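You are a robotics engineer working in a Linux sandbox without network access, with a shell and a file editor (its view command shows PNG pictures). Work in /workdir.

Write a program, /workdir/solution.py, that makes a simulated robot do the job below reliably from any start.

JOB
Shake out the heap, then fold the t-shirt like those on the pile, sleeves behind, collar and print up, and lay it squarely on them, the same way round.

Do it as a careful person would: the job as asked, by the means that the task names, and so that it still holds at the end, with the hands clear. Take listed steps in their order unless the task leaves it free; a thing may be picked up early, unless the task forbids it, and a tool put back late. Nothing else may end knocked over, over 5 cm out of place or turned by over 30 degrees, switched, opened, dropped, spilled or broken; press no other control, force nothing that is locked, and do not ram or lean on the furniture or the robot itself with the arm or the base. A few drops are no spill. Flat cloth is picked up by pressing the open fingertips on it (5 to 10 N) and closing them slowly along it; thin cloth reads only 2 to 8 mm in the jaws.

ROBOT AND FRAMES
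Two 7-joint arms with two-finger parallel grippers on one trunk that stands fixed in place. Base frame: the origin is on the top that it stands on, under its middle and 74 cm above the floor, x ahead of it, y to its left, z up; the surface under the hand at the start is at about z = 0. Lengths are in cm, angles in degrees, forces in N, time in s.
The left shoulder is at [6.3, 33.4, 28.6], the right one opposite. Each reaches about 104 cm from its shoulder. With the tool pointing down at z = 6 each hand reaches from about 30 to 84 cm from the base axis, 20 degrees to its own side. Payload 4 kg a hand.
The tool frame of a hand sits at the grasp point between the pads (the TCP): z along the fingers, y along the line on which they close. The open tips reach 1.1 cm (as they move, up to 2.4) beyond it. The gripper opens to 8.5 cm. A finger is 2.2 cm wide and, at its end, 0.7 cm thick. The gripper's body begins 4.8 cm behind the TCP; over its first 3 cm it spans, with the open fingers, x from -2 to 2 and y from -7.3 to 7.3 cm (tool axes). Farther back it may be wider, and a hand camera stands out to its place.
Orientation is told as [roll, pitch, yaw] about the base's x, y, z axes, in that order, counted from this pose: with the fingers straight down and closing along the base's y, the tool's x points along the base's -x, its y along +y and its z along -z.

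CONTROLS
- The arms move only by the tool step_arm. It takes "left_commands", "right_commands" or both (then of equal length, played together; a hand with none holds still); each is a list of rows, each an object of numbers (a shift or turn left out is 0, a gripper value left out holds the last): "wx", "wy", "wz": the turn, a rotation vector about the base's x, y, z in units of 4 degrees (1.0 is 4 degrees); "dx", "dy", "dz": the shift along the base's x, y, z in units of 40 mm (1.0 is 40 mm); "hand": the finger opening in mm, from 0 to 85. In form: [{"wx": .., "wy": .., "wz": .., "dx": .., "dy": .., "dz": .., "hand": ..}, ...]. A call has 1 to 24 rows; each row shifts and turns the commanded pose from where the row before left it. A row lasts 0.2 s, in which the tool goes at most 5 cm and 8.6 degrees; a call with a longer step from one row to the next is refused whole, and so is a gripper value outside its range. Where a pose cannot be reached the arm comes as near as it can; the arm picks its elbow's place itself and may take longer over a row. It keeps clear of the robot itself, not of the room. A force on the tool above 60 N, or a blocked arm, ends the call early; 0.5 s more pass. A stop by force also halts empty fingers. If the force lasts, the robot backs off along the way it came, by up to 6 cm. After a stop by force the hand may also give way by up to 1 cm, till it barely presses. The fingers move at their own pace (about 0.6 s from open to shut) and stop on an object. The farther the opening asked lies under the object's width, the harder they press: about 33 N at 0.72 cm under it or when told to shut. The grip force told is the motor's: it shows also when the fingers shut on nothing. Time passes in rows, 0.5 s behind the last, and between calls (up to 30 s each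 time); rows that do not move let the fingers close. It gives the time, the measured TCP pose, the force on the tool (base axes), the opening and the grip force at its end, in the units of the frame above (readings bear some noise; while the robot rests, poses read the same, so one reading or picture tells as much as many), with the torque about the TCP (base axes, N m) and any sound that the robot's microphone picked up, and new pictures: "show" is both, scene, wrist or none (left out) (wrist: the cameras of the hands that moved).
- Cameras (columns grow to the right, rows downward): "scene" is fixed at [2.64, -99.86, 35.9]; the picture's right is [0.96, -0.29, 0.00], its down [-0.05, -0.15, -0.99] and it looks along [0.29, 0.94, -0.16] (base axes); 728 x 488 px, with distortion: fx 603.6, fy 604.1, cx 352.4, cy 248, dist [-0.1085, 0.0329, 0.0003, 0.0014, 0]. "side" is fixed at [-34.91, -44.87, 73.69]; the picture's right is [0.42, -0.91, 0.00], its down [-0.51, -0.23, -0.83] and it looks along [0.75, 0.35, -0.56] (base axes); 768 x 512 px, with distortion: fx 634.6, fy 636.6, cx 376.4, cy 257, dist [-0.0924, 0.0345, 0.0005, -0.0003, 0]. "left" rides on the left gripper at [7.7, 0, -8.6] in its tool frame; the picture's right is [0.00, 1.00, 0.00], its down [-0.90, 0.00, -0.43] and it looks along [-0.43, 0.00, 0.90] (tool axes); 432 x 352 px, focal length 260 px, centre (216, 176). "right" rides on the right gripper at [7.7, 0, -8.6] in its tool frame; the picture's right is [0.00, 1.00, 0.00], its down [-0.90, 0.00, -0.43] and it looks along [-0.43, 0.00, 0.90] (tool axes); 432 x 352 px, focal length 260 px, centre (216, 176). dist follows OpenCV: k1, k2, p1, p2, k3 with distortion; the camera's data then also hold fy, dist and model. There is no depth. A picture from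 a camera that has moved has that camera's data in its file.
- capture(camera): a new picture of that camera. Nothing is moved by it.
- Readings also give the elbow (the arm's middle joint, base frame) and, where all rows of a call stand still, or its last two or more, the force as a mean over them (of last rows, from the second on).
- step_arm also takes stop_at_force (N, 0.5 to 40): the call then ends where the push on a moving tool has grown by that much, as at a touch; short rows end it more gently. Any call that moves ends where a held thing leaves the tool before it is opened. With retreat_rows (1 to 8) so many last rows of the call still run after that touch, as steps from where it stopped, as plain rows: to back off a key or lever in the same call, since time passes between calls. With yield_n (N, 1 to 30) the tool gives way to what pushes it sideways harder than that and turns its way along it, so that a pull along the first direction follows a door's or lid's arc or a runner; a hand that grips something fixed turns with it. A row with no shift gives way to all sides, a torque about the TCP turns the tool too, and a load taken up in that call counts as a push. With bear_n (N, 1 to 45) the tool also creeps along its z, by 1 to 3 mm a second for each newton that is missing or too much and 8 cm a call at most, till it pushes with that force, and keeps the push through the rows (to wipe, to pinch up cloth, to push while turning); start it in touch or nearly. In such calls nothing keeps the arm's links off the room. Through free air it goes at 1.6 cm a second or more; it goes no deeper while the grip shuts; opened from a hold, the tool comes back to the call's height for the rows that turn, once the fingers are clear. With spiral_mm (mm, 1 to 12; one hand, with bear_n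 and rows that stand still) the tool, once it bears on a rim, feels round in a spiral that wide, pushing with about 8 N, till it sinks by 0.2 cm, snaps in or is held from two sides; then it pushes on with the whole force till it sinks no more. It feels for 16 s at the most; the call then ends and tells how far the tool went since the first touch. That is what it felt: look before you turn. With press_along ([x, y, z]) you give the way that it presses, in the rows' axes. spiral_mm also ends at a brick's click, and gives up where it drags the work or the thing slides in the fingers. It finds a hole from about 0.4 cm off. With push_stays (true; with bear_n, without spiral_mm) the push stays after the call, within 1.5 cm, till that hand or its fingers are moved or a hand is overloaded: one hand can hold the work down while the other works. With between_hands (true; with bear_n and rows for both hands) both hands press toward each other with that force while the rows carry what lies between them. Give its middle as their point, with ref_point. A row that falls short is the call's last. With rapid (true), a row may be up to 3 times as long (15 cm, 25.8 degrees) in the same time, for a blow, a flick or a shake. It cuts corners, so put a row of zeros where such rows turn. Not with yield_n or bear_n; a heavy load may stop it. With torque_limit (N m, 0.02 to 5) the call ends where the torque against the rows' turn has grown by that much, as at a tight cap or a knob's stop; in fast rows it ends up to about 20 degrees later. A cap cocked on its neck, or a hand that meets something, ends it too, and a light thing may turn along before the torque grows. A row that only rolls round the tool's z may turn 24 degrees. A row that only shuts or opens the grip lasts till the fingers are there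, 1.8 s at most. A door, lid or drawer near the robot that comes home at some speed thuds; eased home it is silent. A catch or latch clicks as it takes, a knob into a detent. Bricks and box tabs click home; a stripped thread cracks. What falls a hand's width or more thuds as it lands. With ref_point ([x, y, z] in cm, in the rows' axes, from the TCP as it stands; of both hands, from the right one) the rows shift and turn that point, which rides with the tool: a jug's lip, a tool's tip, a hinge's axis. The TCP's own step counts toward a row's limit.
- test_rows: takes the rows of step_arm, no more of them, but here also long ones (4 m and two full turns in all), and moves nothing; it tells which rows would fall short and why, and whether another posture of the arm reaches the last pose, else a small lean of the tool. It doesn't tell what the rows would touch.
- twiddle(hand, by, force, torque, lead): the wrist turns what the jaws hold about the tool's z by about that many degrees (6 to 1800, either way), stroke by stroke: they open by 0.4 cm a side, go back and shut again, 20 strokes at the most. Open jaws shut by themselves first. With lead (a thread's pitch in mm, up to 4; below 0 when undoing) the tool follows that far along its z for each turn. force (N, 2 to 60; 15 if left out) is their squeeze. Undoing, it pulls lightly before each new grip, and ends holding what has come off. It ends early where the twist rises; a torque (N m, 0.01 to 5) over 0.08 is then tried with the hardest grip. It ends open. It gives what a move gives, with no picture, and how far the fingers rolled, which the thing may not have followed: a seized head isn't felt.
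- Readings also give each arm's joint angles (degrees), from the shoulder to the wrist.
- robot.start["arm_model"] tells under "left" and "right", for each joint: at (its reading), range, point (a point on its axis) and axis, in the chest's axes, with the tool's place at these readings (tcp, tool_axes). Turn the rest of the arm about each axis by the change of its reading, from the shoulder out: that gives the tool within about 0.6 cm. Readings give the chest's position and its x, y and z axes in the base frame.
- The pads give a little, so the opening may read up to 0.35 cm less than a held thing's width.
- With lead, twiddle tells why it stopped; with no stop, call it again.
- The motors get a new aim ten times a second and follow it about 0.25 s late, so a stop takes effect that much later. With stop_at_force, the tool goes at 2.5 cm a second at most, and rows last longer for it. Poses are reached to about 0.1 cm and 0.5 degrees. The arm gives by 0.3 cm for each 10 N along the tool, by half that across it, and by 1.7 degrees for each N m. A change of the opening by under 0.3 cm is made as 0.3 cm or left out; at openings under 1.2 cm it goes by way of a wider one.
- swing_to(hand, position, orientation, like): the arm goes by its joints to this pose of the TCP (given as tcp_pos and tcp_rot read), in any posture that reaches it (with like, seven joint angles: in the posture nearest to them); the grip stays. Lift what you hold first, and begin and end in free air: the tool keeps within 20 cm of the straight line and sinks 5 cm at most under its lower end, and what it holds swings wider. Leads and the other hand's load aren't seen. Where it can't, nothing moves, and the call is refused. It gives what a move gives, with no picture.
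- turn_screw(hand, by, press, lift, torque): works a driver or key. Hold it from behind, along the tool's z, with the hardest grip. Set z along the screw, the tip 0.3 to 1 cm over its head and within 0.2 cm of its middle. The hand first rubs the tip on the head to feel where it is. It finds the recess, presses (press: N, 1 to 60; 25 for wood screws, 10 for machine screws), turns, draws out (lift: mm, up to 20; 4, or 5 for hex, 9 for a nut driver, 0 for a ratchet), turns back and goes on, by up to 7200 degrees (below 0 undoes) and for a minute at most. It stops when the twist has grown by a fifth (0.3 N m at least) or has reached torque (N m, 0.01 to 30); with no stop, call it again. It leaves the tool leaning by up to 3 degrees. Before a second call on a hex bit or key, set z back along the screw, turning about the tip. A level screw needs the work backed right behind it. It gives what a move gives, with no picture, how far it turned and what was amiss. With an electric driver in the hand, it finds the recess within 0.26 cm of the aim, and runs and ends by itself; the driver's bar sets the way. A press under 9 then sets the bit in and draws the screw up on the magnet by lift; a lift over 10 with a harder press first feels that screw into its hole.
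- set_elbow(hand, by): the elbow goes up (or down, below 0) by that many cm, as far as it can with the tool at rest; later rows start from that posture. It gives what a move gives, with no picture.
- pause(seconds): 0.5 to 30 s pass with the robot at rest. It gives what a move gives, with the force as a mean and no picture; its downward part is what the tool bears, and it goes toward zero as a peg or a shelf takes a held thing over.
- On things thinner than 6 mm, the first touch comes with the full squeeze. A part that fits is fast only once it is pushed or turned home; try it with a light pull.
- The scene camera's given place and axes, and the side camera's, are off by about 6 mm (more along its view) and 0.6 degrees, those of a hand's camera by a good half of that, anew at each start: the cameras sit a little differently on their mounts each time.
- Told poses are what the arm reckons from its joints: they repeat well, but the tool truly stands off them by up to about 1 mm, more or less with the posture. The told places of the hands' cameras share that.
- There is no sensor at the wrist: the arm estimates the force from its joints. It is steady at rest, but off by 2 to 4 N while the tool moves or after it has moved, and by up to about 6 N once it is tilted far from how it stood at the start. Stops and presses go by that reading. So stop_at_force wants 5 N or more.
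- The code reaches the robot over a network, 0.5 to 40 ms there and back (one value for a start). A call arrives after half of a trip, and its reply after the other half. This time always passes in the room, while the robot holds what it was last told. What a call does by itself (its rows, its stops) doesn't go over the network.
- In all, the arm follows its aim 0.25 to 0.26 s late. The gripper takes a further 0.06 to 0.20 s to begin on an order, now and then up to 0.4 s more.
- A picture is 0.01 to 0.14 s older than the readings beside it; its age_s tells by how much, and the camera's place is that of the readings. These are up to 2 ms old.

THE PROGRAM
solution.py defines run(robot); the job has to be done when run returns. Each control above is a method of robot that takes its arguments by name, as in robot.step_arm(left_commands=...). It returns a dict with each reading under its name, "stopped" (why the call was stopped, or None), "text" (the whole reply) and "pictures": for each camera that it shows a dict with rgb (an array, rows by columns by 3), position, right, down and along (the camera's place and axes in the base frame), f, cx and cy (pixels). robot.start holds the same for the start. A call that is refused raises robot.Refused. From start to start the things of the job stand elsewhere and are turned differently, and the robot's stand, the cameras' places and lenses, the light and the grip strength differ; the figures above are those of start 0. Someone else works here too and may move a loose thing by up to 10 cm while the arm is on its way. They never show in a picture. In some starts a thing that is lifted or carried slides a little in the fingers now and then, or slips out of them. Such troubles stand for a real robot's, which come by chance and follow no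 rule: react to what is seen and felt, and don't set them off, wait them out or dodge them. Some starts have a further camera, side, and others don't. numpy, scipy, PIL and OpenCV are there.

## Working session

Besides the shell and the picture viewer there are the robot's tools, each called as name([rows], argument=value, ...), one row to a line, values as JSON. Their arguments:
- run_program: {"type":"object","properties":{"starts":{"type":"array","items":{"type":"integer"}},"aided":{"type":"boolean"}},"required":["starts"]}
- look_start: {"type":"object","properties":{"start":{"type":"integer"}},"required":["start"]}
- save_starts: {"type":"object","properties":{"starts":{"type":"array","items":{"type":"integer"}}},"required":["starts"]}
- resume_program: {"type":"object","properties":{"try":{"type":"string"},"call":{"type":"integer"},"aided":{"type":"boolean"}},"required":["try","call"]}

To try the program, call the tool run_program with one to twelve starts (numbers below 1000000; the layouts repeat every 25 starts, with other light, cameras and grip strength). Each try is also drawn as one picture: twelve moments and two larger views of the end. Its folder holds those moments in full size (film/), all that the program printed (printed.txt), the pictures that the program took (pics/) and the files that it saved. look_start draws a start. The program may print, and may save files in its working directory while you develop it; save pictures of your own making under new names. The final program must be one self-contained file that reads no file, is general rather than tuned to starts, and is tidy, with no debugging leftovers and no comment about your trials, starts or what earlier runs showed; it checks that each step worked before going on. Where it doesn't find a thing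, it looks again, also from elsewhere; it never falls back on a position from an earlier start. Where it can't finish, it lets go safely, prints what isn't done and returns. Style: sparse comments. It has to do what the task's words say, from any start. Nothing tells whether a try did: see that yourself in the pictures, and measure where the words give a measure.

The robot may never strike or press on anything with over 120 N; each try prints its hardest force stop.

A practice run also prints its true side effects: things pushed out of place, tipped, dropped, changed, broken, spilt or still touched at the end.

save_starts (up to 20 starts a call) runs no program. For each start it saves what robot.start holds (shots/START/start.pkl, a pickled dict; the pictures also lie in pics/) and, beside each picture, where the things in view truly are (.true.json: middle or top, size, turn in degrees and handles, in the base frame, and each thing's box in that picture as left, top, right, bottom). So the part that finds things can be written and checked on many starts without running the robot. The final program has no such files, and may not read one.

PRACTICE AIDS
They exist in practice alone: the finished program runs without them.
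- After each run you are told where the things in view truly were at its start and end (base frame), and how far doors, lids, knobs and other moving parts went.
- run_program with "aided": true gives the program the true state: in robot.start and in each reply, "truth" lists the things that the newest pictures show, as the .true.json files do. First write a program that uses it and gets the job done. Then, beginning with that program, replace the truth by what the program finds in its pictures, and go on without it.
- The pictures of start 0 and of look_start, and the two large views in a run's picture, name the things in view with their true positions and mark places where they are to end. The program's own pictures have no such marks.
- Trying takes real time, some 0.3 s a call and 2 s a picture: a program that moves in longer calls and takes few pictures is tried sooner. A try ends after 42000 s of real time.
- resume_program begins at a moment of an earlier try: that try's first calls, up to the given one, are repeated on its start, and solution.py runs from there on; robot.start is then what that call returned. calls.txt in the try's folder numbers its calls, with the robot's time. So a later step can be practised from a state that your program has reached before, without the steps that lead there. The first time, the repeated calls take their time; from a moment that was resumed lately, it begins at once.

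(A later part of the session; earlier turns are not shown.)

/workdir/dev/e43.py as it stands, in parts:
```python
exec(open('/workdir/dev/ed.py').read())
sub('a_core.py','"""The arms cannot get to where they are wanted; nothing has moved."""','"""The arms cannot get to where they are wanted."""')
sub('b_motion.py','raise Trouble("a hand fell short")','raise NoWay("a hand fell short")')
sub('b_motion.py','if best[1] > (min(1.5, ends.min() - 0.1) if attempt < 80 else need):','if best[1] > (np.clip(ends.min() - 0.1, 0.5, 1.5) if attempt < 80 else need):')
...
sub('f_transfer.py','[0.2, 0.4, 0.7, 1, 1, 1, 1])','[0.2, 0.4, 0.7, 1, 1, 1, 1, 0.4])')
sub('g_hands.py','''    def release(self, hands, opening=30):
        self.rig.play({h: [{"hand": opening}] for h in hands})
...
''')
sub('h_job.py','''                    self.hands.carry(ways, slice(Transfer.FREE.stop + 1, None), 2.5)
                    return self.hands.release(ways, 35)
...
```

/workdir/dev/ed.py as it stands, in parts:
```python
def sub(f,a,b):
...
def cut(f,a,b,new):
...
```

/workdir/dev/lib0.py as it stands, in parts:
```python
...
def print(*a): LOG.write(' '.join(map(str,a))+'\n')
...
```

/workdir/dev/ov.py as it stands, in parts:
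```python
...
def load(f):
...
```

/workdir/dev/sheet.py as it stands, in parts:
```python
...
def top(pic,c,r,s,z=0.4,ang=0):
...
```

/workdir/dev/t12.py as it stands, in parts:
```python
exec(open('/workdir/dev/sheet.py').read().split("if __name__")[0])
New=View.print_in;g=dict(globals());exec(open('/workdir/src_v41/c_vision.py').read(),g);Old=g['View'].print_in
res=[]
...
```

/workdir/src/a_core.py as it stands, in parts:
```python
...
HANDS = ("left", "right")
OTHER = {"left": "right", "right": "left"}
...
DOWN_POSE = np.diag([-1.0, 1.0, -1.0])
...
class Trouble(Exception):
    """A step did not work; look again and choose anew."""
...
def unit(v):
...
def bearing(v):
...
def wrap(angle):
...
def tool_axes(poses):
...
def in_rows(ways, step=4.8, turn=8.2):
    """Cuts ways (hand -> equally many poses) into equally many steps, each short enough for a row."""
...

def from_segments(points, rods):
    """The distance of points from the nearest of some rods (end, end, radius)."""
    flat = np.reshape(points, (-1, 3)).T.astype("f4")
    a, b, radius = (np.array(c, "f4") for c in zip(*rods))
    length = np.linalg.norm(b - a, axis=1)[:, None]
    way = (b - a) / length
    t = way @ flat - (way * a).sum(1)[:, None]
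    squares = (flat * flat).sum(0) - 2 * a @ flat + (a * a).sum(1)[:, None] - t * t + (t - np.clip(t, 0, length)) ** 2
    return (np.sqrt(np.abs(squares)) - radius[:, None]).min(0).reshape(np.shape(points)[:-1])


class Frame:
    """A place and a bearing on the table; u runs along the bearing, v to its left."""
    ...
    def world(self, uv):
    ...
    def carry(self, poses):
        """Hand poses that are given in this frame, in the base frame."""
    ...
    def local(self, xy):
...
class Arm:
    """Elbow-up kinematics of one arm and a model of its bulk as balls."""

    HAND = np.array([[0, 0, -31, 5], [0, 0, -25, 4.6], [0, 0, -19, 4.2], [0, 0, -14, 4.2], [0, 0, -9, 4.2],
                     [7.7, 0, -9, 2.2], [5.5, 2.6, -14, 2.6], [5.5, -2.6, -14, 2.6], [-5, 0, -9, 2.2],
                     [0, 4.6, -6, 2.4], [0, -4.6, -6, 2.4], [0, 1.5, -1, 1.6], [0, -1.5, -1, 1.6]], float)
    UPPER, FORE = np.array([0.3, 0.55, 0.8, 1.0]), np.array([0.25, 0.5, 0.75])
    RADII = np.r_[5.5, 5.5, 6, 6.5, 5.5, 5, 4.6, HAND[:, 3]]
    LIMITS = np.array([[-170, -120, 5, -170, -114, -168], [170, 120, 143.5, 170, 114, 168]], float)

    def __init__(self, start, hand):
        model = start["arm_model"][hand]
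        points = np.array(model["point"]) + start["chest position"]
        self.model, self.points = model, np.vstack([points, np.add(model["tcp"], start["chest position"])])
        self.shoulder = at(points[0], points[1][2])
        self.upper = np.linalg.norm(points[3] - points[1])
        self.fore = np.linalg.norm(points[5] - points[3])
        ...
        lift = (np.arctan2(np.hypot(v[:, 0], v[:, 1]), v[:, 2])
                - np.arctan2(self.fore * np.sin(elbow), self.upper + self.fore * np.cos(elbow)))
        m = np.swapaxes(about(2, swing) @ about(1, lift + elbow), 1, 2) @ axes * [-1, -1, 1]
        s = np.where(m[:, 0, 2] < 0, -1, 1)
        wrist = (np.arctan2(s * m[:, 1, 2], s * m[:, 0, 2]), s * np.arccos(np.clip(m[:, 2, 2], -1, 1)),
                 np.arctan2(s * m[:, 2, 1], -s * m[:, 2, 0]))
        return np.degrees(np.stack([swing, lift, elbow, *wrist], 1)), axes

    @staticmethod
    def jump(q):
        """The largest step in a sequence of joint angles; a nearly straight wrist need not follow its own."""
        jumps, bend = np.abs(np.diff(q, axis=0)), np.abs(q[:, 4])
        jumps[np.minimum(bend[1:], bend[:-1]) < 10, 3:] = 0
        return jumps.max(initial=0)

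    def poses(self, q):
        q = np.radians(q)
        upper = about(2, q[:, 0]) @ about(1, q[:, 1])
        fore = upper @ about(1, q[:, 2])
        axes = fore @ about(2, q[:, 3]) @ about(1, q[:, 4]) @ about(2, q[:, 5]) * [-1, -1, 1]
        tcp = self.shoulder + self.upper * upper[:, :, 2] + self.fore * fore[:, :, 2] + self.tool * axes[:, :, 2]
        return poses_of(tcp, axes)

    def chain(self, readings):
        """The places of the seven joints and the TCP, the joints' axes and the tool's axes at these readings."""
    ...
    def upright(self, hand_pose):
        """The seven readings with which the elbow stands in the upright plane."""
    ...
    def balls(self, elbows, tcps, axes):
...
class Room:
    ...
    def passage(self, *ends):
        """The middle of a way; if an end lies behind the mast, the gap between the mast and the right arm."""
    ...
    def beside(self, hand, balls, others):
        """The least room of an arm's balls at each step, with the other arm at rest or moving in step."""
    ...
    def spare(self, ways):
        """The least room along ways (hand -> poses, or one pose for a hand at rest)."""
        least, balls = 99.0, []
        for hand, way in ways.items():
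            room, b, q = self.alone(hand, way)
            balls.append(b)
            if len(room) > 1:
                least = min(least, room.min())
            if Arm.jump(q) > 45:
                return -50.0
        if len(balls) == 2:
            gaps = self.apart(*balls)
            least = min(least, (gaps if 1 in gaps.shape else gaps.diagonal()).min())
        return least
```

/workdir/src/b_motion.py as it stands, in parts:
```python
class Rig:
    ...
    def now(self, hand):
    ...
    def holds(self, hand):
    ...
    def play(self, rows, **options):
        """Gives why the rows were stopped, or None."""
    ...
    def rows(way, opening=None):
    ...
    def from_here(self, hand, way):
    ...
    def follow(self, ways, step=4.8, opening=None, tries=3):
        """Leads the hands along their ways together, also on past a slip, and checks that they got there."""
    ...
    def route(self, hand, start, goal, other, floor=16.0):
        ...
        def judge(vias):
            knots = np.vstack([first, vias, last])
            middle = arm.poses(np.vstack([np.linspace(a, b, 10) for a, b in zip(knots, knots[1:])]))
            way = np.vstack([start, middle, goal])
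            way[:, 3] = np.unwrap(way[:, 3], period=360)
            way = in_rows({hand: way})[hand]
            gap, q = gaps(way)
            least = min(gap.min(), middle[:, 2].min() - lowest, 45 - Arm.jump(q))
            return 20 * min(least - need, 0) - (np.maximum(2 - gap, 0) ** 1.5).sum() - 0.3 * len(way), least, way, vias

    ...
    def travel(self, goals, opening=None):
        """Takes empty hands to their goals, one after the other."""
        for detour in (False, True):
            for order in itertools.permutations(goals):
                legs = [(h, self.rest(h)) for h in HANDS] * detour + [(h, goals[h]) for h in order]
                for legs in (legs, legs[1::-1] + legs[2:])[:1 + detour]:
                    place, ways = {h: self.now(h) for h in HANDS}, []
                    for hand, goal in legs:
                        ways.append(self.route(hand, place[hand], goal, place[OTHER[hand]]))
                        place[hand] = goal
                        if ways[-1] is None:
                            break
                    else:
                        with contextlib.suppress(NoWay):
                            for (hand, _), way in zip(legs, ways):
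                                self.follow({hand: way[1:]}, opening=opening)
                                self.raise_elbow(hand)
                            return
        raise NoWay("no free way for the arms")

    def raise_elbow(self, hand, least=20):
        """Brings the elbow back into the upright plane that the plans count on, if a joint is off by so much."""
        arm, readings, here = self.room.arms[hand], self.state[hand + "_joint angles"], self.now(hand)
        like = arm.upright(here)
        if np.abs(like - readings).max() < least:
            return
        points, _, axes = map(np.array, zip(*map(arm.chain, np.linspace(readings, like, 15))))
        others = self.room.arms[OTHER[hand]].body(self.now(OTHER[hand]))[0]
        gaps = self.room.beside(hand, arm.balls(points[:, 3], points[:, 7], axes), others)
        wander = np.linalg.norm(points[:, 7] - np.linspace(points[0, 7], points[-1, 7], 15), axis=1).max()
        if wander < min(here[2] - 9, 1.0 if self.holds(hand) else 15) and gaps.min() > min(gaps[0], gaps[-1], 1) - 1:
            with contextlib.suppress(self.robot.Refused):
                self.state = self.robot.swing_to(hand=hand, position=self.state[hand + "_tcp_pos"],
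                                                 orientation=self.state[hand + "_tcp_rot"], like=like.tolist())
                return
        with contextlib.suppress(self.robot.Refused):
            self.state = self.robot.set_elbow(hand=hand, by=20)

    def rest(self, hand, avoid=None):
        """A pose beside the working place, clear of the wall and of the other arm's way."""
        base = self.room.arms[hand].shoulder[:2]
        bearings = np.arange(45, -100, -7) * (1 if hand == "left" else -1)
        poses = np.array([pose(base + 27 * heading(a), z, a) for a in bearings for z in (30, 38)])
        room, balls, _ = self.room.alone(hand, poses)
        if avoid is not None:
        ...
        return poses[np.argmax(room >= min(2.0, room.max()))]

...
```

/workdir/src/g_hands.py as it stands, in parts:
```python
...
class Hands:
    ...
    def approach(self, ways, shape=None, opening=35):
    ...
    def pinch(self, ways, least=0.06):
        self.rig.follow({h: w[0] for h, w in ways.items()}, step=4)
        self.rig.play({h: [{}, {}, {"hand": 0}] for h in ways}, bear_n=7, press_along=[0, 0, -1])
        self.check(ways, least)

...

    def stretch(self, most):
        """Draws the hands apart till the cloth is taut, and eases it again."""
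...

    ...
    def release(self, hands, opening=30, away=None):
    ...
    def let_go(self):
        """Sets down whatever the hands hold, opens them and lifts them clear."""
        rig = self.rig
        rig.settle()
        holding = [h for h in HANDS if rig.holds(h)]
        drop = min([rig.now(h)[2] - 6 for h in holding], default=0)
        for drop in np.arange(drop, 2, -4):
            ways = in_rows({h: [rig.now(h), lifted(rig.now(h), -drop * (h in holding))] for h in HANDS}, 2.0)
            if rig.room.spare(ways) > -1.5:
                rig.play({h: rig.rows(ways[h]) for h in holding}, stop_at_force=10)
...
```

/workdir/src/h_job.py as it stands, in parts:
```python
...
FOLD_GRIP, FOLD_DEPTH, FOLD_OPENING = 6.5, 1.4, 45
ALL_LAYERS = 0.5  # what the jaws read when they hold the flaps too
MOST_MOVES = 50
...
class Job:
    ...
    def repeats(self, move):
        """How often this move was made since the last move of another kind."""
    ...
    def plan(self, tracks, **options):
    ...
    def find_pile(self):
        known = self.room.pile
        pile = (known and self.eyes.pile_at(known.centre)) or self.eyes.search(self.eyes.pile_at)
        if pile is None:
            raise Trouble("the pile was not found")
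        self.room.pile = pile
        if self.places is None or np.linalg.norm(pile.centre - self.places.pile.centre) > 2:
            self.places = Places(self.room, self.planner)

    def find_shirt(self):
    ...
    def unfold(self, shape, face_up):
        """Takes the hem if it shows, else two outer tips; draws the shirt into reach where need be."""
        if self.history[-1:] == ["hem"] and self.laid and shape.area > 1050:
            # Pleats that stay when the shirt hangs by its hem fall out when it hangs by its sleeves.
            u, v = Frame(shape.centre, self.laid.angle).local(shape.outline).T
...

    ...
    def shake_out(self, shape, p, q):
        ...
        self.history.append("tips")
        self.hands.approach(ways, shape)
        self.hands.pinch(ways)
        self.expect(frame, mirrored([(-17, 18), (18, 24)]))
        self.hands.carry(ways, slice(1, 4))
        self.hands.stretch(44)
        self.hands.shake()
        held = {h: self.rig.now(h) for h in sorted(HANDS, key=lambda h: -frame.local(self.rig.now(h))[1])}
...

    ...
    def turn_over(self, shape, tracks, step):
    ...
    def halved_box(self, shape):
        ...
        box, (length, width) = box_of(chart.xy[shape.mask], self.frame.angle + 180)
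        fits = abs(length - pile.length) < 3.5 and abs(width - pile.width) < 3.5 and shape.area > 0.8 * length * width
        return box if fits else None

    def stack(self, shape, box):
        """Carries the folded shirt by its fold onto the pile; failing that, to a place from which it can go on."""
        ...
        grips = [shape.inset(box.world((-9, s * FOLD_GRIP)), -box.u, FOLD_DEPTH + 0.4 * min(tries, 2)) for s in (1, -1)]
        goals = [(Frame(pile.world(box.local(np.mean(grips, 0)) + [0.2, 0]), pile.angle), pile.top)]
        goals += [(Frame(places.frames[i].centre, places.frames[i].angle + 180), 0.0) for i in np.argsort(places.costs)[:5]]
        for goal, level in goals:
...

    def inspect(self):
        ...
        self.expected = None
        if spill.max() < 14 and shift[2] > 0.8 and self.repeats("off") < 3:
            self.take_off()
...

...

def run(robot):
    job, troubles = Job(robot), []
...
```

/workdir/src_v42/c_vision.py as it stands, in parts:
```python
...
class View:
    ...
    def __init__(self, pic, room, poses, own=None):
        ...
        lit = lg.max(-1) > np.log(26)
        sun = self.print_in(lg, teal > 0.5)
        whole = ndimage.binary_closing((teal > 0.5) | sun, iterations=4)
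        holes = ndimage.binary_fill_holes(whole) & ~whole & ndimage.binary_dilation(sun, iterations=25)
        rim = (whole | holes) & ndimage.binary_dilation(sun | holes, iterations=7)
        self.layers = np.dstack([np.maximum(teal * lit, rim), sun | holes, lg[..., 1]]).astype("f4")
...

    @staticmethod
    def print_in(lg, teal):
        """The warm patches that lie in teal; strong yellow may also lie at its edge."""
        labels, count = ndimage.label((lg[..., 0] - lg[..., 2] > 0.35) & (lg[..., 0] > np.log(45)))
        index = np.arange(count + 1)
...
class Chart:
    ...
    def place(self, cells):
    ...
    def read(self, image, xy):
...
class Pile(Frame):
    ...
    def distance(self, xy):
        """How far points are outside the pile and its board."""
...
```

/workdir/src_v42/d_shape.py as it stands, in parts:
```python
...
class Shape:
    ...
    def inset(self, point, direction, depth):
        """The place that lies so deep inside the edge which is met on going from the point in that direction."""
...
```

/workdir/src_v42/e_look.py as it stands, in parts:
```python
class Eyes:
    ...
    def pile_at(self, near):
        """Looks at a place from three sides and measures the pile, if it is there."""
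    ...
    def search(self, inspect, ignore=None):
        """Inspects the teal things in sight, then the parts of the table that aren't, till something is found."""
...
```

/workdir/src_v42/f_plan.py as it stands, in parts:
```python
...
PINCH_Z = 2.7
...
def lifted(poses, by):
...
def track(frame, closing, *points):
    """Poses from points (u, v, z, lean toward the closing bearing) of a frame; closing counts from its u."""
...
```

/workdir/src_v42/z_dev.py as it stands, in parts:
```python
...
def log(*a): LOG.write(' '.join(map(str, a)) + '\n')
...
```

View /workdir/dev/a.png

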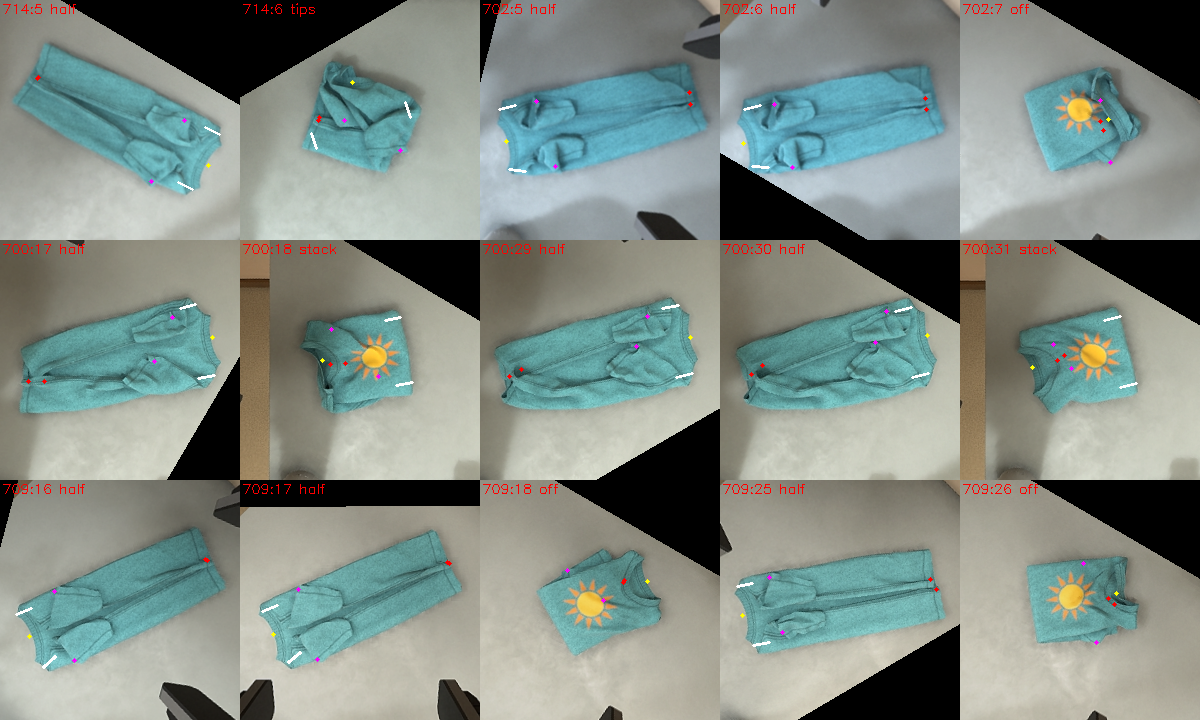

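```bash
cd /workdir; cp -r src src_v43; python3 - <<'EOF'
import pickle
print(pickle.load(open('shots/1/start.pkl','rb'))['arm_model']['right']['range'])
EOF
grep -A3 "left the tool" runs/043_start714/log.txt | head -4 | cut -c1-330; grep -h "left the tool" runs/04[13]_*/log.txt | awk '{print $5}' | sort | uniq -c
cat > dev/e44.py <<'EOF'
exec(open('/workdir/dev/ed.py').read())
sub('a_core.py','LIMITS = np.array([[-170, -120, 5, -170, -114, -168], [170, 120, 143.5, 170, 114, 168]], float)',
 'LIMITS = np.array([[-170, -120, 5, -170, 5, -168], [170, 120, 143.5, 170, 114, 168]], float)  # a straight wrist may flip')
cut('a_core.py','    @staticmethod\n    def jump(q):','    def poses(self, q):','')
sub('a_core.py','if Arm.jump(q) > 45:','if jump(q) > 45:')
sub('b_motion.py','45 - Arm.jump(q))','45 - jump(q))')
sub('a_core.py','def from_segments(points, rods):','''def jump(angles):
    return np.abs(np.diff(angles, axis=0)).max(initial=0)


def from_segments(points, rods):''')
sub('b_motion.py','''        """Takes empty hands to their goals, one after the other."""
''','''        """Takes empty hands to their goals, one after the other."""
        for hand in HANDS:
            self.unwind(hand)
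''')
cut('b_motion.py','    def raise_elbow(self','    def rest(self','''    def sweep(self, hand, steps):
        """For steps of the seven joints: the TCP, the tool's axes and the least room."""
        arm, other = self.room.arms[hand], self.room.arms[OTHER[hand]]
        points, _, axes = map(np.array, zip(*map(arm.chain, steps)))
        elbow = other.chain(self.state[OTHER[hand] + "_joint angles"])[0][3:4]
        others = other.balls(elbow, self.now(OTHER[hand])[None, :3], tool_axes(self.now(OTHER[hand])))
        return points[:, 7], axes, self.room.beside(hand, arm.balls(points[:, 3], points[:, 7], axes), others)

    def swing(self, hand, tcp, axes, like):
        angles = Rotation.from_matrix(axes @ DOWN_POSE).as_euler("xyz", degrees=True)
        self.state = self.robot.swing_to(hand=hand, position=tcp.tolist(), orientation=angles.tolist(), like=like.tolist())

    def raise_elbow(self, hand, least=20):
        """Brings the elbow back into the upright plane that the plans count on, if a joint is off by so much."""
        readings, here = self.state[hand + "_joint angles"], self.now(hand)
        like = self.room.arms[hand].upright(here)
        if np.abs(like - readings).max() < least:
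            return
        tcps, _, gaps = self.sweep(hand, np.linspace(readings, like, 15))
        wander = np.linalg.norm(tcps - np.linspace(tcps[0], tcps[-1], 15), axis=1).max()
        if wander < min(here[2] - 9, 1.0 if self.holds(hand) else 15) and gaps.min() > min(gaps[0], gaps[-1], 1) - 1:
            with contextlib.suppress(self.robot.Refused):
                return self.swing(hand, here[:3], tool_axes(here)[0], like)
        with contextlib.suppress(self.robot.Refused):
            self.state = self.robot.set_elbow(hand=hand, by=20)

    def unwind(self, hand):
        """If an arm has wound itself up, takes it to its rest by its joints, in short swings."""
        arm, first = self.room.arms[hand], np.array(self.state[hand + "_joint angles"])
        if np.abs(arm.upright(self.now(hand)) - first).max() < 70 or self.holds(hand):
            return
        last = arm.upright(self.rest(hand, self.now(OTHER[hand])))
        for attempt in range(400):
            via = first + (last - first) * self.random.random(7) + self.random.normal(0, attempt / 15, 7)
            via = np.clip(via, *np.transpose(arm.model["range"]) * 0.97)
            steps = np.vstack([np.linspace(a, b, int(jump([a, b]) / 12) + 2)[:-1] for a, b in ((first, via), (via, last))] + [last])
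            tcps, axes, gaps = self.sweep(hand, steps)
            if gaps.min() > min(gaps[0], 1) - 0.5 and tcps[:, 2].min() > min(tcps[0, 2] - 0.5, 16):
                with contextlib.suppress(self.robot.Refused):
                    for i in np.arange(len(steps) - 1, 0, -2)[::-1]:
                        self.swing(hand, tcps[i], axes[i], steps[i])
                return

''')
# print in overexposed pictures
sub('c_vision.py','''        sun = self.print_in(lg, teal > 0.5)
        whole = ndimage.binary_closing((teal > 0.5) | sun, iterations=4)
        holes = ndimage.binary_fill_holes(whole) & ~whole & ndimage.binary_dilation(sun, iterations=25)
''','''        warm = (lg[..., 0] - lg[..., 2] > 0.35) & (lg[..., 0] > np.log(45))
        sun = self.print_in(lg, warm, teal > 0.5)
        whole = ndimage.binary_closing((teal > 0.5) | sun, iterations=4)
        holes, count = ndimage.label(ndimage.binary_fill_holes(whole) & ~whole)
        printed = ndimage.mean(warm | ndimage.binary_dilation(sun, iterations=20), holes, np.arange(count + 1))
        holes = (holes > 0) & (printed > 0.2)[holes]  # in a bright picture the print's rays are washed out
''')
sub('c_vision.py','def print_in(lg, teal):','def print_in(lg, warm, teal):')
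sub('c_vision.py','ndimage.label((lg[..., 0] - lg[..., 2] > 0.35) & (lg[..., 0] > np.log(45)))','ndimage.label(warm)')
# gentle descent, backing out
sub('g_hands.py','''        self.rig.follow({h: w[0] for h, w in ways.items()}, step=4)
        self.rig.play({h: [{}, {}, {"hand": 0}] for h in ways}, bear_n=7, press_along=[0, 0, -1])
''','''        rig = self.rig
        down = in_rows({h: rig.from_here(h, w[0]) for h, w in ways.items()}, 2.5)
        rig.play({h: rig.rows(w) for h, w in down.items()}, stop_at_force=15)
        if any(np.linalg.norm(rig.now(h)[:3] - w[0, :3]) > 2.5 for h, w in ways.items()):
            raise Trouble("a hand did not get down to the cloth")
        rig.play({h: [{}, {}, {"hand": 0}] for h in ways}, bear_n=7, press_along=[0, 0, -1])
''')
sub('g_hands.py','''    def stretch(self, most):''','''    def turn_over(self, ways, step):
        """Turns cloth over along arcs; lays it back if a hand loses it on the way up."""
        self.pinch(ways)
        self.carry(ways, slice(1, 3), step)
        held = all(map(self.rig.holds, ways))
        self.carry(ways if held else {h: [w[1], lifted(w[0], 1)] for h, w in ways.items()}, slice(3 * held, None), step)
        self.release(ways)
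        if not held:
            raise Trouble("the cloth slipped out")

    def stretch(self, most):''')
sub('h_job.py','''        self.hands.approach(ways, shape)
        self.hands.pinch(ways)
        self.hands.carry(ways, step=step)
        self.hands.release(ways)

    def fold_side''','''        self.hands.approach(ways, shape)
        self.hands.turn_over(ways, step)

    def fold_side''')
sub('h_job.py','''        known = self.room.pile
        pile = (known and self.eyes.pile_at(known.centre)) or self.eyes.search(self.eyes.pile_at)
''','''        known = self.room.pile

        def inspect(near):
            pile = (known is None or known.distance(near) < 8) and self.eyes.pile_at(near)
            return pile if pile and (known is None or known.distance(pile.centre) < 3) else None

        pile = (known and inspect(known.centre)) or self.eyes.search(inspect)
''')
cut('h_job.py','        fits = abs(length - pile.length)','    def stack(','''        if max(abs(length - pile.length), abs(width - pile.width)) > 3.5 or shape.area < 0.8 * length * width:
            return None
        # The collar may lie flipped or askew; the sides and the print tell how the shirt will lie once it has hung.
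        u = np.arange(-8.0, 6.0)
        sides = [[box.local(shape.inset(box.world((k, 8 * s)), s * box.v, 0))[1] for k in u] for s in (1, -1)]
        slope, v = np.polyfit(u, np.mean(sides, 0), 1)
        collar = box.local(chart.middle(shape.sun))[0] + SUN_TO_COLLAR
        return Frame(box.world(((collar - length / 2) / 2, v)), box.angle + np.degrees(slope))

''')
sub('h_job.py','ALL_LAYERS = 0.5 ','SUN_TO_COLLAR = 13.9\nAIM = (-0.2, 0.3)  # makes up for how the cloth falls from the fingers\nALL_LAYERS = 0.5 ')
sub('h_job.py','''        goals = [(Frame(pile.world(box.local(np.mean(grips, 0)) + [0.2, 0]), pile.angle), pile.top)]
''','''        skew = wrap(bearing(grips[0] - grips[1]) - 90 - box.angle)
        goals = [(Frame(pile.world(box.local(np.mean(grips, 0)) + AIM), pile.angle + skew), pile.top)]
''')
cut('h_job.py','        if spill.max() < 14 and shift[2] > 0.8','def run(robot):','''        if spill.max() < 14 and 0.8 < shift[2] < 9 and self.repeats("off") < 3:
            self.take_off(shift[:2].clip(-4, 4))
        self.bare, self.frame, self.halved = None, None, False
        self.find_pile()
        return False

    @staticmethod
    def is_neat(spill, shift):
        """The points of the collar, which stand higher than the rest, are allowed a little more."""
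        spill = spill - [0.4, 0, 0, 0]
        return (spill.max() < 2.1 and (spill[:2] + spill[2:]).max() < 2.7
                and abs(shift[0] - 0.8) < 2.4 and abs(shift[1]) < 2.0 and shift[2] > 0.8)

    def take_off(self, shift):
        """Takes the shirt by a shoulder, from which its front and back hang together."""
        pile, inward = self.room.pile, 2.5 * self.repeats("off")
        self.history.append("off")
        self.drag([pile.world(shift + (6.5 - inward, s * (6.5 - inward))) for s in (1, -1)], pile.top + 0.6)

    def drag(self, grips, level):
        """Lifts the shirt with one hand, by any of the grips, and draws it out over the working place."""
        middle, plans = self.places.middle, []
        for grip in grips:
            onward, via = unit(middle - grip + [3, 0]), self.room.passage(grip, middle)
            stations = [(grip, level + PINCH_Z), (grip, 22), ((grip + via) / 2, 36), (via, 38),
                        (middle - 6 * onward, 36), (middle + 4 * onward, 20), (middle + 16 * onward, 5)]
            line = track(Frame((0, 0), 0), self.room.pile.angle, *[(*xy, z) for xy, z in stations])
            plans.append(self.planner.plan([line], turns=(0, 30, -30, 60, -60, 90)))
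        ways = min(plans, key=lambda p: p[0])[1]
        if ways is None:
            raise Trouble("no room for the arms")
        self.hands.approach(ways)
        self.hands.pinch(ways)
        self.expected = middle + np.outer((-20, 0, 18), onward)
        self.hands.carry(ways)
        self.hands.release(ways)


''')
sub('h_job.py','''        if self.history[-1:] == ["hem"] and self.laid and shape.area > 1050:
''','''        if len(self.history) > 10 and set(self.history[-10:]) <= {"tips", "hem", "draw"} and shape.area < 1150:
            # A shirt that lies flattened from side to side comes right when it is lifted by the seam on top.
            self.history.append("lift")
            return self.drag([shape.chart.xy[shape.depth == shape.depth.max()][0]], 0)
        if self.history[-1:] == ["hem"] and self.laid and shape.area > 1050:
''')
EOF
python3 dev/e44.py; cat dev/t12.py
```

```text
[[-175.0, 175.0], [-126.0, 126.0], [-175.0, 175.0], [2.0, 145.0], [-175.0, 175.0], [-117.0, 117.0], [-175.0, 175.0]]
#38 [1458s t=97.3] step_arm/12 <genexpr>>shake_out>carry stopped in row 3 (left hand): the held thing left the tool; the commanded pose is now the measured one l [26.0, 13.7, 36.1] F[-0.6, 0.4, 0.8] w0.0/21.8 q[51, -5, 7, 101, 1, 84, -14] | r [62.2, -7.2, 36.2] F[-0.7, 0.5, -0.5] w0.48/26.6 q[28, 40, -7, 41, 17, 93, -62]
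#39 [1488s t=98.3] pause/0 shake_out>carry>settle  
#40 [1607s t=102.1] step_arm/12 <genexpr>>shake_out>carry  l [10.5, -13.3, 3.5] F[-1.2, 0.1, 0.5] w0.0/21.5 q[82, 42, -4, 102, 4, 36, -58] | r [46.5, -34.0, 3.5] F[-0.3, 1.0, 0.6] w0.48/26.6 q[-8, 38, -8, 114, 10, 29, -38]
#41 [1638s t=103.2] step_arm/1 <genexpr>>shake_out>release  l [10.5, -13.3, 3.5] F[-1.1, 0.1, 0.0] w3.0/0.0 q[82, 42, -4, 102, 4, 36, -58] | r [46.5, -34.0, 3.5] F[-0.5, 0.9, 0.3] w2.95/0.0 q[-8, 38, -8, 114, 10, 29, -38]
      2 <genexpr>>shake_out>carry
      4 <genexpr>>shake_out>stretch
      1 fold_collar>turn_over>carry
      1 unfold>lay_by_hem>carry
exec(open('/workdir/dev/sheet.py').read().split("if __name__")[0])
New=View.print_in;g=dict(globals());exec(open('/workdir/src_v41/c_vision.py').read(),g);Old=g['View'].print_in
res=[]
for d in dirs(41):
    n=int(d.split('start')[-1]);st,room,_=layout(n%25)
    for f in sorted(glob.glob(d+'/v*.pkl')):
        i=int(f[-7:-4]);q,poses,own,tb=getview(d,i);room.table=Table(*tb);out=[]
        def both(lg,t): out.extend([Old(lg,t),New(lg,t)]);return out[1]
        View.print_in=staticmethod(both);View(q,room,poses,own)
        k=(out[0]^out[1]).sum()
        if k>60:
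            im=q['rgb'][...,::-1].copy();im[out[0]^out[1]]=(255,0,255);cv2.putText(im,f'{n}:{i}',(2,20),0,.7,(0,0,255),2);res.append((k,cv2.resize(im,(260,212))))
print(len(res));res.sort(key=lambda r:-r[0]);mont([r[1] for r in res[:30]],'/workdir/dev/a.png',6,260)
```

```bash
cd /workdir && ls && wc -l src/*.py && cat build.sh && cat src/a_core.py
```

```text
__pycache__
build.sh
dev
pics
runs
shots
solution.py
src
src_v15
src_v28
src_v38
src_v39
src_v41
src_v42
src_v43
start0
  301 src/a_core.py
  208 src/b_motion.py
  255 src/c_vision.py
  145 src/d_shape.py
  149 src/e_look.py
  129 src/f_plan.py
  103 src/f_transfer.py
   77 src/g_hands.py
  471 src/h_job.py
   83 src/z_dev.py
 1921 total
#!/bin/bash
cd /workdir; cat src/[a-y]_*.py src/z_dev.py "$@" > solution.py; python3 -m py_compile solution.py; date
"""Shake out a t-shirt, fold it and lay it on the pile. Lengths in cm, angles in degrees, base frame."""
import contextlib
import itertools

import cv2
import numpy as np
from scipy import linalg, ndimage, optimize
from scipy.spatial import distance
from scipy.spatial.transform import Rotation

HANDS = ("left", "right")
OTHER = {"left": "right", "right": "left"}
UP = np.array([0.0, 0.0, 1.0])
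DOWN_POSE = np.diag([-1.0, 1.0, -1.0])
CAMERA_AT = np.array([7.7, 0.0, -8.6])
CAMERA_AXES = np.array([[0.0, 1.0, 0.0], [-0.903, 0.0, -0.43], [-0.43, 0.0, 0.903]])  # right, down, along
CEILING = 78.5  # underside of the wall cupboard, less a margin
TABLE_SIZE = (80.0, 120.0)


class Trouble(Exception):
    """A step did not work; look again and choose anew."""


class NoWay(Trouble):
    """The arms cannot get to where they are wanted."""


# ---------------------------------------------------------------- geometry

def unit(v):
    v = np.asarray(v, float)
    return v / max(np.linalg.norm(v), 1e-9)


def heading(angle):
    return np.array([np.cos(np.radians(angle)), np.sin(np.radians(angle))])


def bearing(v):
    return float(np.degrees(np.arctan2(v[1], v[0])))


def wrap(angle):
    return (angle + 180.0) % 360.0 - 180.0


def across(v):
    return np.array([-v[1], v[0]])


def at(xy, z):
    return np.array([xy[0], xy[1], z], float)


def about(axis, angle):
    """Rotation matrices about axis 1 (y) or 2 (z) for an array of angles in radians."""
    i, j = ((2, 0), (0, 1))[axis - 1]
    m = np.zeros(np.shape(angle) + (3, 3))
    m[..., axis, axis] = 1
    m[..., i, i] = m[..., j, j] = np.cos(angle)
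    m[..., j, i] = np.sin(angle)
    m[..., i, j] = -m[..., j, i]
    return m


def pose(xy, z, yaw, lean=(0.0, 0.0)):
    """A hand pose: the TCP, the bearing of the camera's side, and how far the hand leans toward x and y."""
    return np.array([xy[0], xy[1], z, yaw, lean[0], lean[1]], float)


def tool_axes(poses):
    poses = np.atleast_2d(poses)
    tip = np.stack([-poses[:, 5], poses[:, 4], 0 * poses[:, 4]], 1)
    return (Rotation.from_rotvec(tip, degrees=True).as_matrix()
            @ about(2, np.radians(poses[:, 3])) @ np.diag([1.0, -1.0, -1.0]))


def poses_of(points, axes):
    back = -axes[:, :, 2]
    slope = np.hypot(back[:, 0], back[:, 1])
    lean = back[:, :2] * (np.degrees(np.arctan2(slope, back[:, 2])) / np.maximum(slope, 1e-9))[:, None]
    upright = Rotation.from_rotvec(np.c_[lean[:, 1], -lean[:, 0], 0 * slope], degrees=True).as_matrix() @ axes
    yaw = np.degrees(np.unwrap(np.arctan2(upright[:, 1, 0], upright[:, 0, 0])))
    return np.c_[points, yaw, lean]


def in_rows(ways, step=4.8, turn=8.2):
    """Cuts ways (hand -> equally many poses) into equally many steps, each short enough for a row."""
    ways = {h: np.asarray(w, float) for h, w in ways.items()}
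    cost = 1e-6
    for way in ways.values():
        d = np.diff(way, axis=0)
        lean = np.linalg.norm(way[:, 4:], axis=1)
        spin = np.linalg.norm(d[:, 3:], axis=1) * (1 + np.maximum(lean[1:], lean[:-1]) / 230)
        cost = np.maximum(cost, np.maximum(np.linalg.norm(d[:, :3], axis=1) / step, spin / turn))
    knots = np.r_[0, np.cumsum(cost)]
    t = np.linspace(0, knots[-1], int(np.ceil(knots[-1])) + 1)
    return {h: np.stack([np.interp(t, knots, c) for c in w.T], 1) for h, w in ways.items()}


def jump(angles):
    return np.abs(np.diff(angles, axis=0)).max(initial=0)


def from_segments(points, rods):
    """The distance of points from the nearest of some rods (end, end, radius)."""
    flat = np.reshape(points, (-1, 3)).T.astype("f4")
    a, b, radius = (np.array(c, "f4") for c in zip(*rods))
    length = np.linalg.norm(b - a, axis=1)[:, None]
    way = (b - a) / length
    t = way @ flat - (way * a).sum(1)[:, None]
    squares = (flat * flat).sum(0) - 2 * a @ flat + (a * a).sum(1)[:, None] - t * t + (t - np.clip(t, 0, length)) ** 2
    return (np.sqrt(np.abs(squares)) - radius[:, None]).min(0).reshape(np.shape(points)[:-1])


class Frame:
    """A place and a bearing on the table; u runs along the bearing, v to its left."""

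    def __init__(self, centre, angle):
        self.centre, self.angle = np.array(centre[:2], float), float(angle)
        self.u, self.v = heading(angle), heading(angle + 90)

    def world(self, uv):
        return self.centre + np.asarray(uv, float) @ np.array([self.u, self.v])

    def carry(self, poses):
        """Hand poses that are given in this frame, in the base frame."""
        leans = self.world(poses[..., 4:]) - self.centre
        return np.concatenate([self.world(poses[..., :2]), poses[..., 2:4] + [0, self.angle], leans], -1)

    def local(self, xy):
        return (np.asarray(xy, float)[..., :2] - self.centre) @ np.array([self.u, self.v]).T


class Table(Frame):
    """u points at the wall; the origin is the far left corner."""

    def from_wall(self, points):
        return -self.local(points)[..., 0]

    def inside(self, points):
        uv = self.local(points)
        return np.minimum(-uv, uv + TABLE_SIZE).min(-1)


# ---------------------------------------------------------------- the arms

class Arm:
    """Elbow-up kinematics of one arm and a model of its bulk as balls."""

    HAND = np.array([[0, 0, -31, 5], [0, 0, -25, 4.6], [0, 0, -19, 4.2], [0, 0, -14, 4.2], [0, 0, -9, 4.2],
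                     [7.7, 0, -9, 2.2], [5.5, 2.6, -14, 2.6], [5.5, -2.6, -14, 2.6], [-5, 0, -9, 2.2],
                     [0, 4.6, -6, 2.4], [0, -4.6, -6, 2.4], [0, 1.5, -1, 1.6], [0, -1.5, -1, 1.6]], float)
    UPPER, FORE = np.array([0.3, 0.55, 0.8, 1.0]), np.array([0.25, 0.5, 0.75])
    RADII = np.r_[5.5, 5.5, 6, 6.5, 5.5, 5, 4.6, HAND[:, 3]]
    LIMITS = np.array([[-170, -120, 5, -170, 5, -168], [170, 120, 143.5, 170, 114, 168]], float)  # a straight wrist may flip

    def __init__(self, start, hand):
        model = start["arm_model"][hand]
        points = np.array(model["point"]) + start["chest position"]
        self.model, self.points = model, np.vstack([points, np.add(model["tcp"], start["chest position"])])
        self.shoulder = at(points[0], points[1][2])
        self.upper = np.linalg.norm(points[3] - points[1])
        self.fore = np.linalg.norm(points[5] - points[3])
        self.tool = np.linalg.norm(np.array(model["tcp"]) - model["point"][5])

    def joints(self, poses):
        """Swing, shoulder, elbow and the three wrist angles, with the axes of the tool."""
        poses = np.atleast_2d(poses)
        axes = tool_axes(poses)
        v = poses[:, :3] - self.tool * axes[:, :, 2] - self.shoulder
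        inward = -0.6 * np.sign(self.shoulder[1])
        swing = (np.arctan2(v[:, 1], v[:, 0]) - inward + np.pi) % (2 * np.pi) + inward - np.pi
        bend = ((v ** 2).sum(1) - self.upper ** 2 - self.fore ** 2) / (2 * self.upper * self.fore)
        elbow = np.arccos(np.clip(bend, -1, 1))
        lift = (np.arctan2(np.hypot(v[:, 0], v[:, 1]), v[:, 2])
                - np.arctan2(self.fore * np.sin(elbow), self.upper + self.fore * np.cos(elbow)))
        m = np.swapaxes(about(2, swing) @ about(1, lift + elbow), 1, 2) @ axes * [-1, -1, 1]
        s = np.where(m[:, 0, 2] < 0, -1, 1)
        wrist = (np.arctan2(s * m[:, 1, 2], s * m[:, 0, 2]), s * np.arccos(np.clip(m[:, 2, 2], -1, 1)),
                 np.arctan2(s * m[:, 2, 1], -s * m[:, 2, 0]))
        return np.degrees(np.stack([swing, lift, elbow, *wrist], 1)), axes

    def poses(self, q):
        q = np.radians(q)
        upper = about(2, q[:, 0]) @ about(1, q[:, 1])
        fore = upper @ about(1, q[:, 2])
        axes = fore @ about(2, q[:, 3]) @ about(1, q[:, 4]) @ about(2, q[:, 5]) * [-1, -1, 1]
        tcp = self.shoulder + self.upper * upper[:, :, 2] + self.fore * fore[:, :, 2] + self.tool * axes[:, :, 2]
        return poses_of(tcp, axes)

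    def chain(self, readings):
        """The places of the seven joints and the TCP, the joints' axes and the tool's axes at these readings."""
        axes = np.array(self.model["axis"])
        turns = Rotation.from_rotvec(axes * np.subtract(readings, self.model["at"])[:, None], degrees=True).as_matrix()
        turns = np.array(list(itertools.accumulate(turns, np.matmul)))
        links = np.einsum("nij,nj->ni", turns, np.diff(self.points, axis=0))
        return (np.cumsum(np.vstack([self.points[0], links]), 0), np.einsum("nij,nj->ni", turns, axes),
                turns[-1] @ np.transpose(self.model["tool_axes"]))

    def drift(self, readings, way):
        """The upper arm's roll and the elbow's real place along a way: the arm follows it with the least turning."""
        q, rolls, elbows = np.array(readings, float), [], []
        for target, target_axes in zip(way[:, :3], tool_axes(way)):
            for _ in range(3):
                points, axes, tool = self.chain(q)
                rates = np.c_[np.cross(axes, points[-1] - points[:-1]) / 100, axes]
                error = np.r_[(target - points[-1]) / 100, Rotation.from_matrix(target_axes @ tool.T).as_rotvec()]
                q += np.degrees(rates @ np.linalg.solve(rates.T @ rates + 1e-4 * np.eye(6), error))
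            rolls.append(abs(q[2]))
            elbows.append(points[3])
        return np.array(rolls), np.array(elbows)

    def upright(self, hand_pose):
        """The seven readings with which the elbow stands in the upright plane."""
        (q,), side = self.joints(hand_pose)[0], np.sign(self.shoulder[1])
        return np.array([-side * q[0], q[1], 0, q[2], side * q[3], q[4], side * q[5]])

    def balls(self, elbows, tcps, axes):
        hand = tcps[:, None] + np.swapaxes(axes @ self.HAND[:, :3].T, 1, 2)
        upper = self.shoulder + self.UPPER[:, None] * (elbows - self.shoulder)[:, None]
        fore = elbows[:, None] + self.FORE[:, None] * (hand[:, 0] - elbows)[:, None]
        return np.concatenate([upper, fore, hand], 1)

    def body(self, poses):
        """The balls' centres and the joints' slack, counted so that it compares with a clearance in cm."""
        poses = np.atleast_2d(poses)
        q, axes = self.joints(poses)
        r = np.radians(q)
        balls = self.balls(self.shoulder + self.upper * (about(2, r[:, 0]) @ about(1, r[:, 1]))[:, :, 2], poses[:, :3], axes)
        wrist = balls[:, 7] - self.shoulder
        slack = np.minimum(q - self.LIMITS[0], self.LIMITS[1] - q) * 0.6
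        stretch = self.upper + self.fore - 1.0 - np.linalg.norm(wrist, axis=1)
        return balls, np.c_[slack, stretch, np.hypot(wrist[:, 0], wrist[:, 1]) - 8], q


class Room:
    """Knows how much room the arms have."""

    FIXED = [((0, 0, 11), (-15.5, 0, 72), 2.0), ((-15.5, 0, 72), (-15.5, 0, 110), 3.0),
             ((-8, 0, 10.5), (5, 0, 10.5), 3.0), ((0, 0, 0), (0, 0, 4), 4.8)]
    GAP = 2.5

    def __init__(self, start, table):
        self.arms = {h: Arm(start, h) for h in HANDS}
        self.bases = {h: (at(arm.shoulder, 0), arm.shoulder, 6.0) for h, arm in self.arms.items()}
        self.table, self.pile = table, None

    def clearance(self, hand, balls):
        """The room that each ball has to spare, without regard to the other arm."""
        radii, z, uv = Arm.RADII, balls[..., 2], self.table.local(balls.reshape(-1, 3)).reshape(len(balls), -1, 2)
        gaps = np.minimum(-uv[..., 0], from_segments(balls, self.FIXED + [self.bases[OTHER[hand]]]))
        gaps[:, 8:] = np.minimum(gaps[:, 8:], from_segments(balls[:, 8:], [self.bases[hand]]))
        gaps = np.minimum(gaps - self.GAP, uv[..., 1] + TABLE_SIZE[1] + 5) - radii
        return np.minimum(gaps, 3 * np.minimum(CEILING - radii - z, z - np.where(radii > 2, radii + 0.5, -99)))

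    def gaps(self, hand, poses):
        """The clearances and the joints' slack at each pose; also the balls and joints."""
        balls, slack, q = self.arms[hand].body(poses)
        return np.c_[self.clearance(hand, balls), slack], balls, q

    def alone(self, hand, poses):
        """The least of the gaps at each pose; also the balls and joints."""
        gaps, balls, q = self.gaps(hand, poses)
        return gaps.min(1), balls, q

    def around(self, points):
        """How far points are from the wall, the mast and the arms' bases."""
        return np.minimum(self.table.from_wall(points), from_segments(points, self.FIXED + list(self.bases.values())))

    def passage(self, *ends):
        """The middle of a way; if an end lies behind the mast, the gap between the mast and the right arm."""
        behind = any(x < 0 and y > -30 for x, y in ends)
        return self.arms["right"].shoulder[:2] / 2 if behind else np.mean(ends, 0)

    def apart(self, a, b):
        """The room between each set of balls of one arm and each of the other."""
        gaps = distance.cdist(np.swapaxes(a, 0, 1).reshape(-1, 3), np.swapaxes(b, 0, 1).reshape(-1, 3))
        gaps = (gaps.reshape(len(Arm.RADII), -1) - Arm.RADII[:, None]).min(0).reshape(len(a), -1, len(b))
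        return (gaps - Arm.RADII[:, None]).min(1) - self.GAP

    def beside(self, hand, balls, others):
        """The least room of an arm's balls at each step, with the other arm at rest or moving in step."""
        gaps = self.apart(balls, others)
        return np.minimum(self.clearance(hand, balls).min(1), gaps[:, 0] if len(others) == 1 else gaps.diagonal())

    def spare(self, ways):
        """The least room along ways (hand -> poses, or one pose for a hand at rest)."""
        least, balls = 99.0, []
        for hand, way in ways.items():
            room, b, q = self.alone(hand, way)
            balls.append(b)
            if len(room) > 1:
                least = min(least, room.min())
            if jump(q) > 45:
                return -50.0
        if len(balls) == 2:
            gaps = self.apart(*balls)
            least = min(least, (gaps if 1 in gaps.shape else gaps.diagonal()).min())
        return least
```

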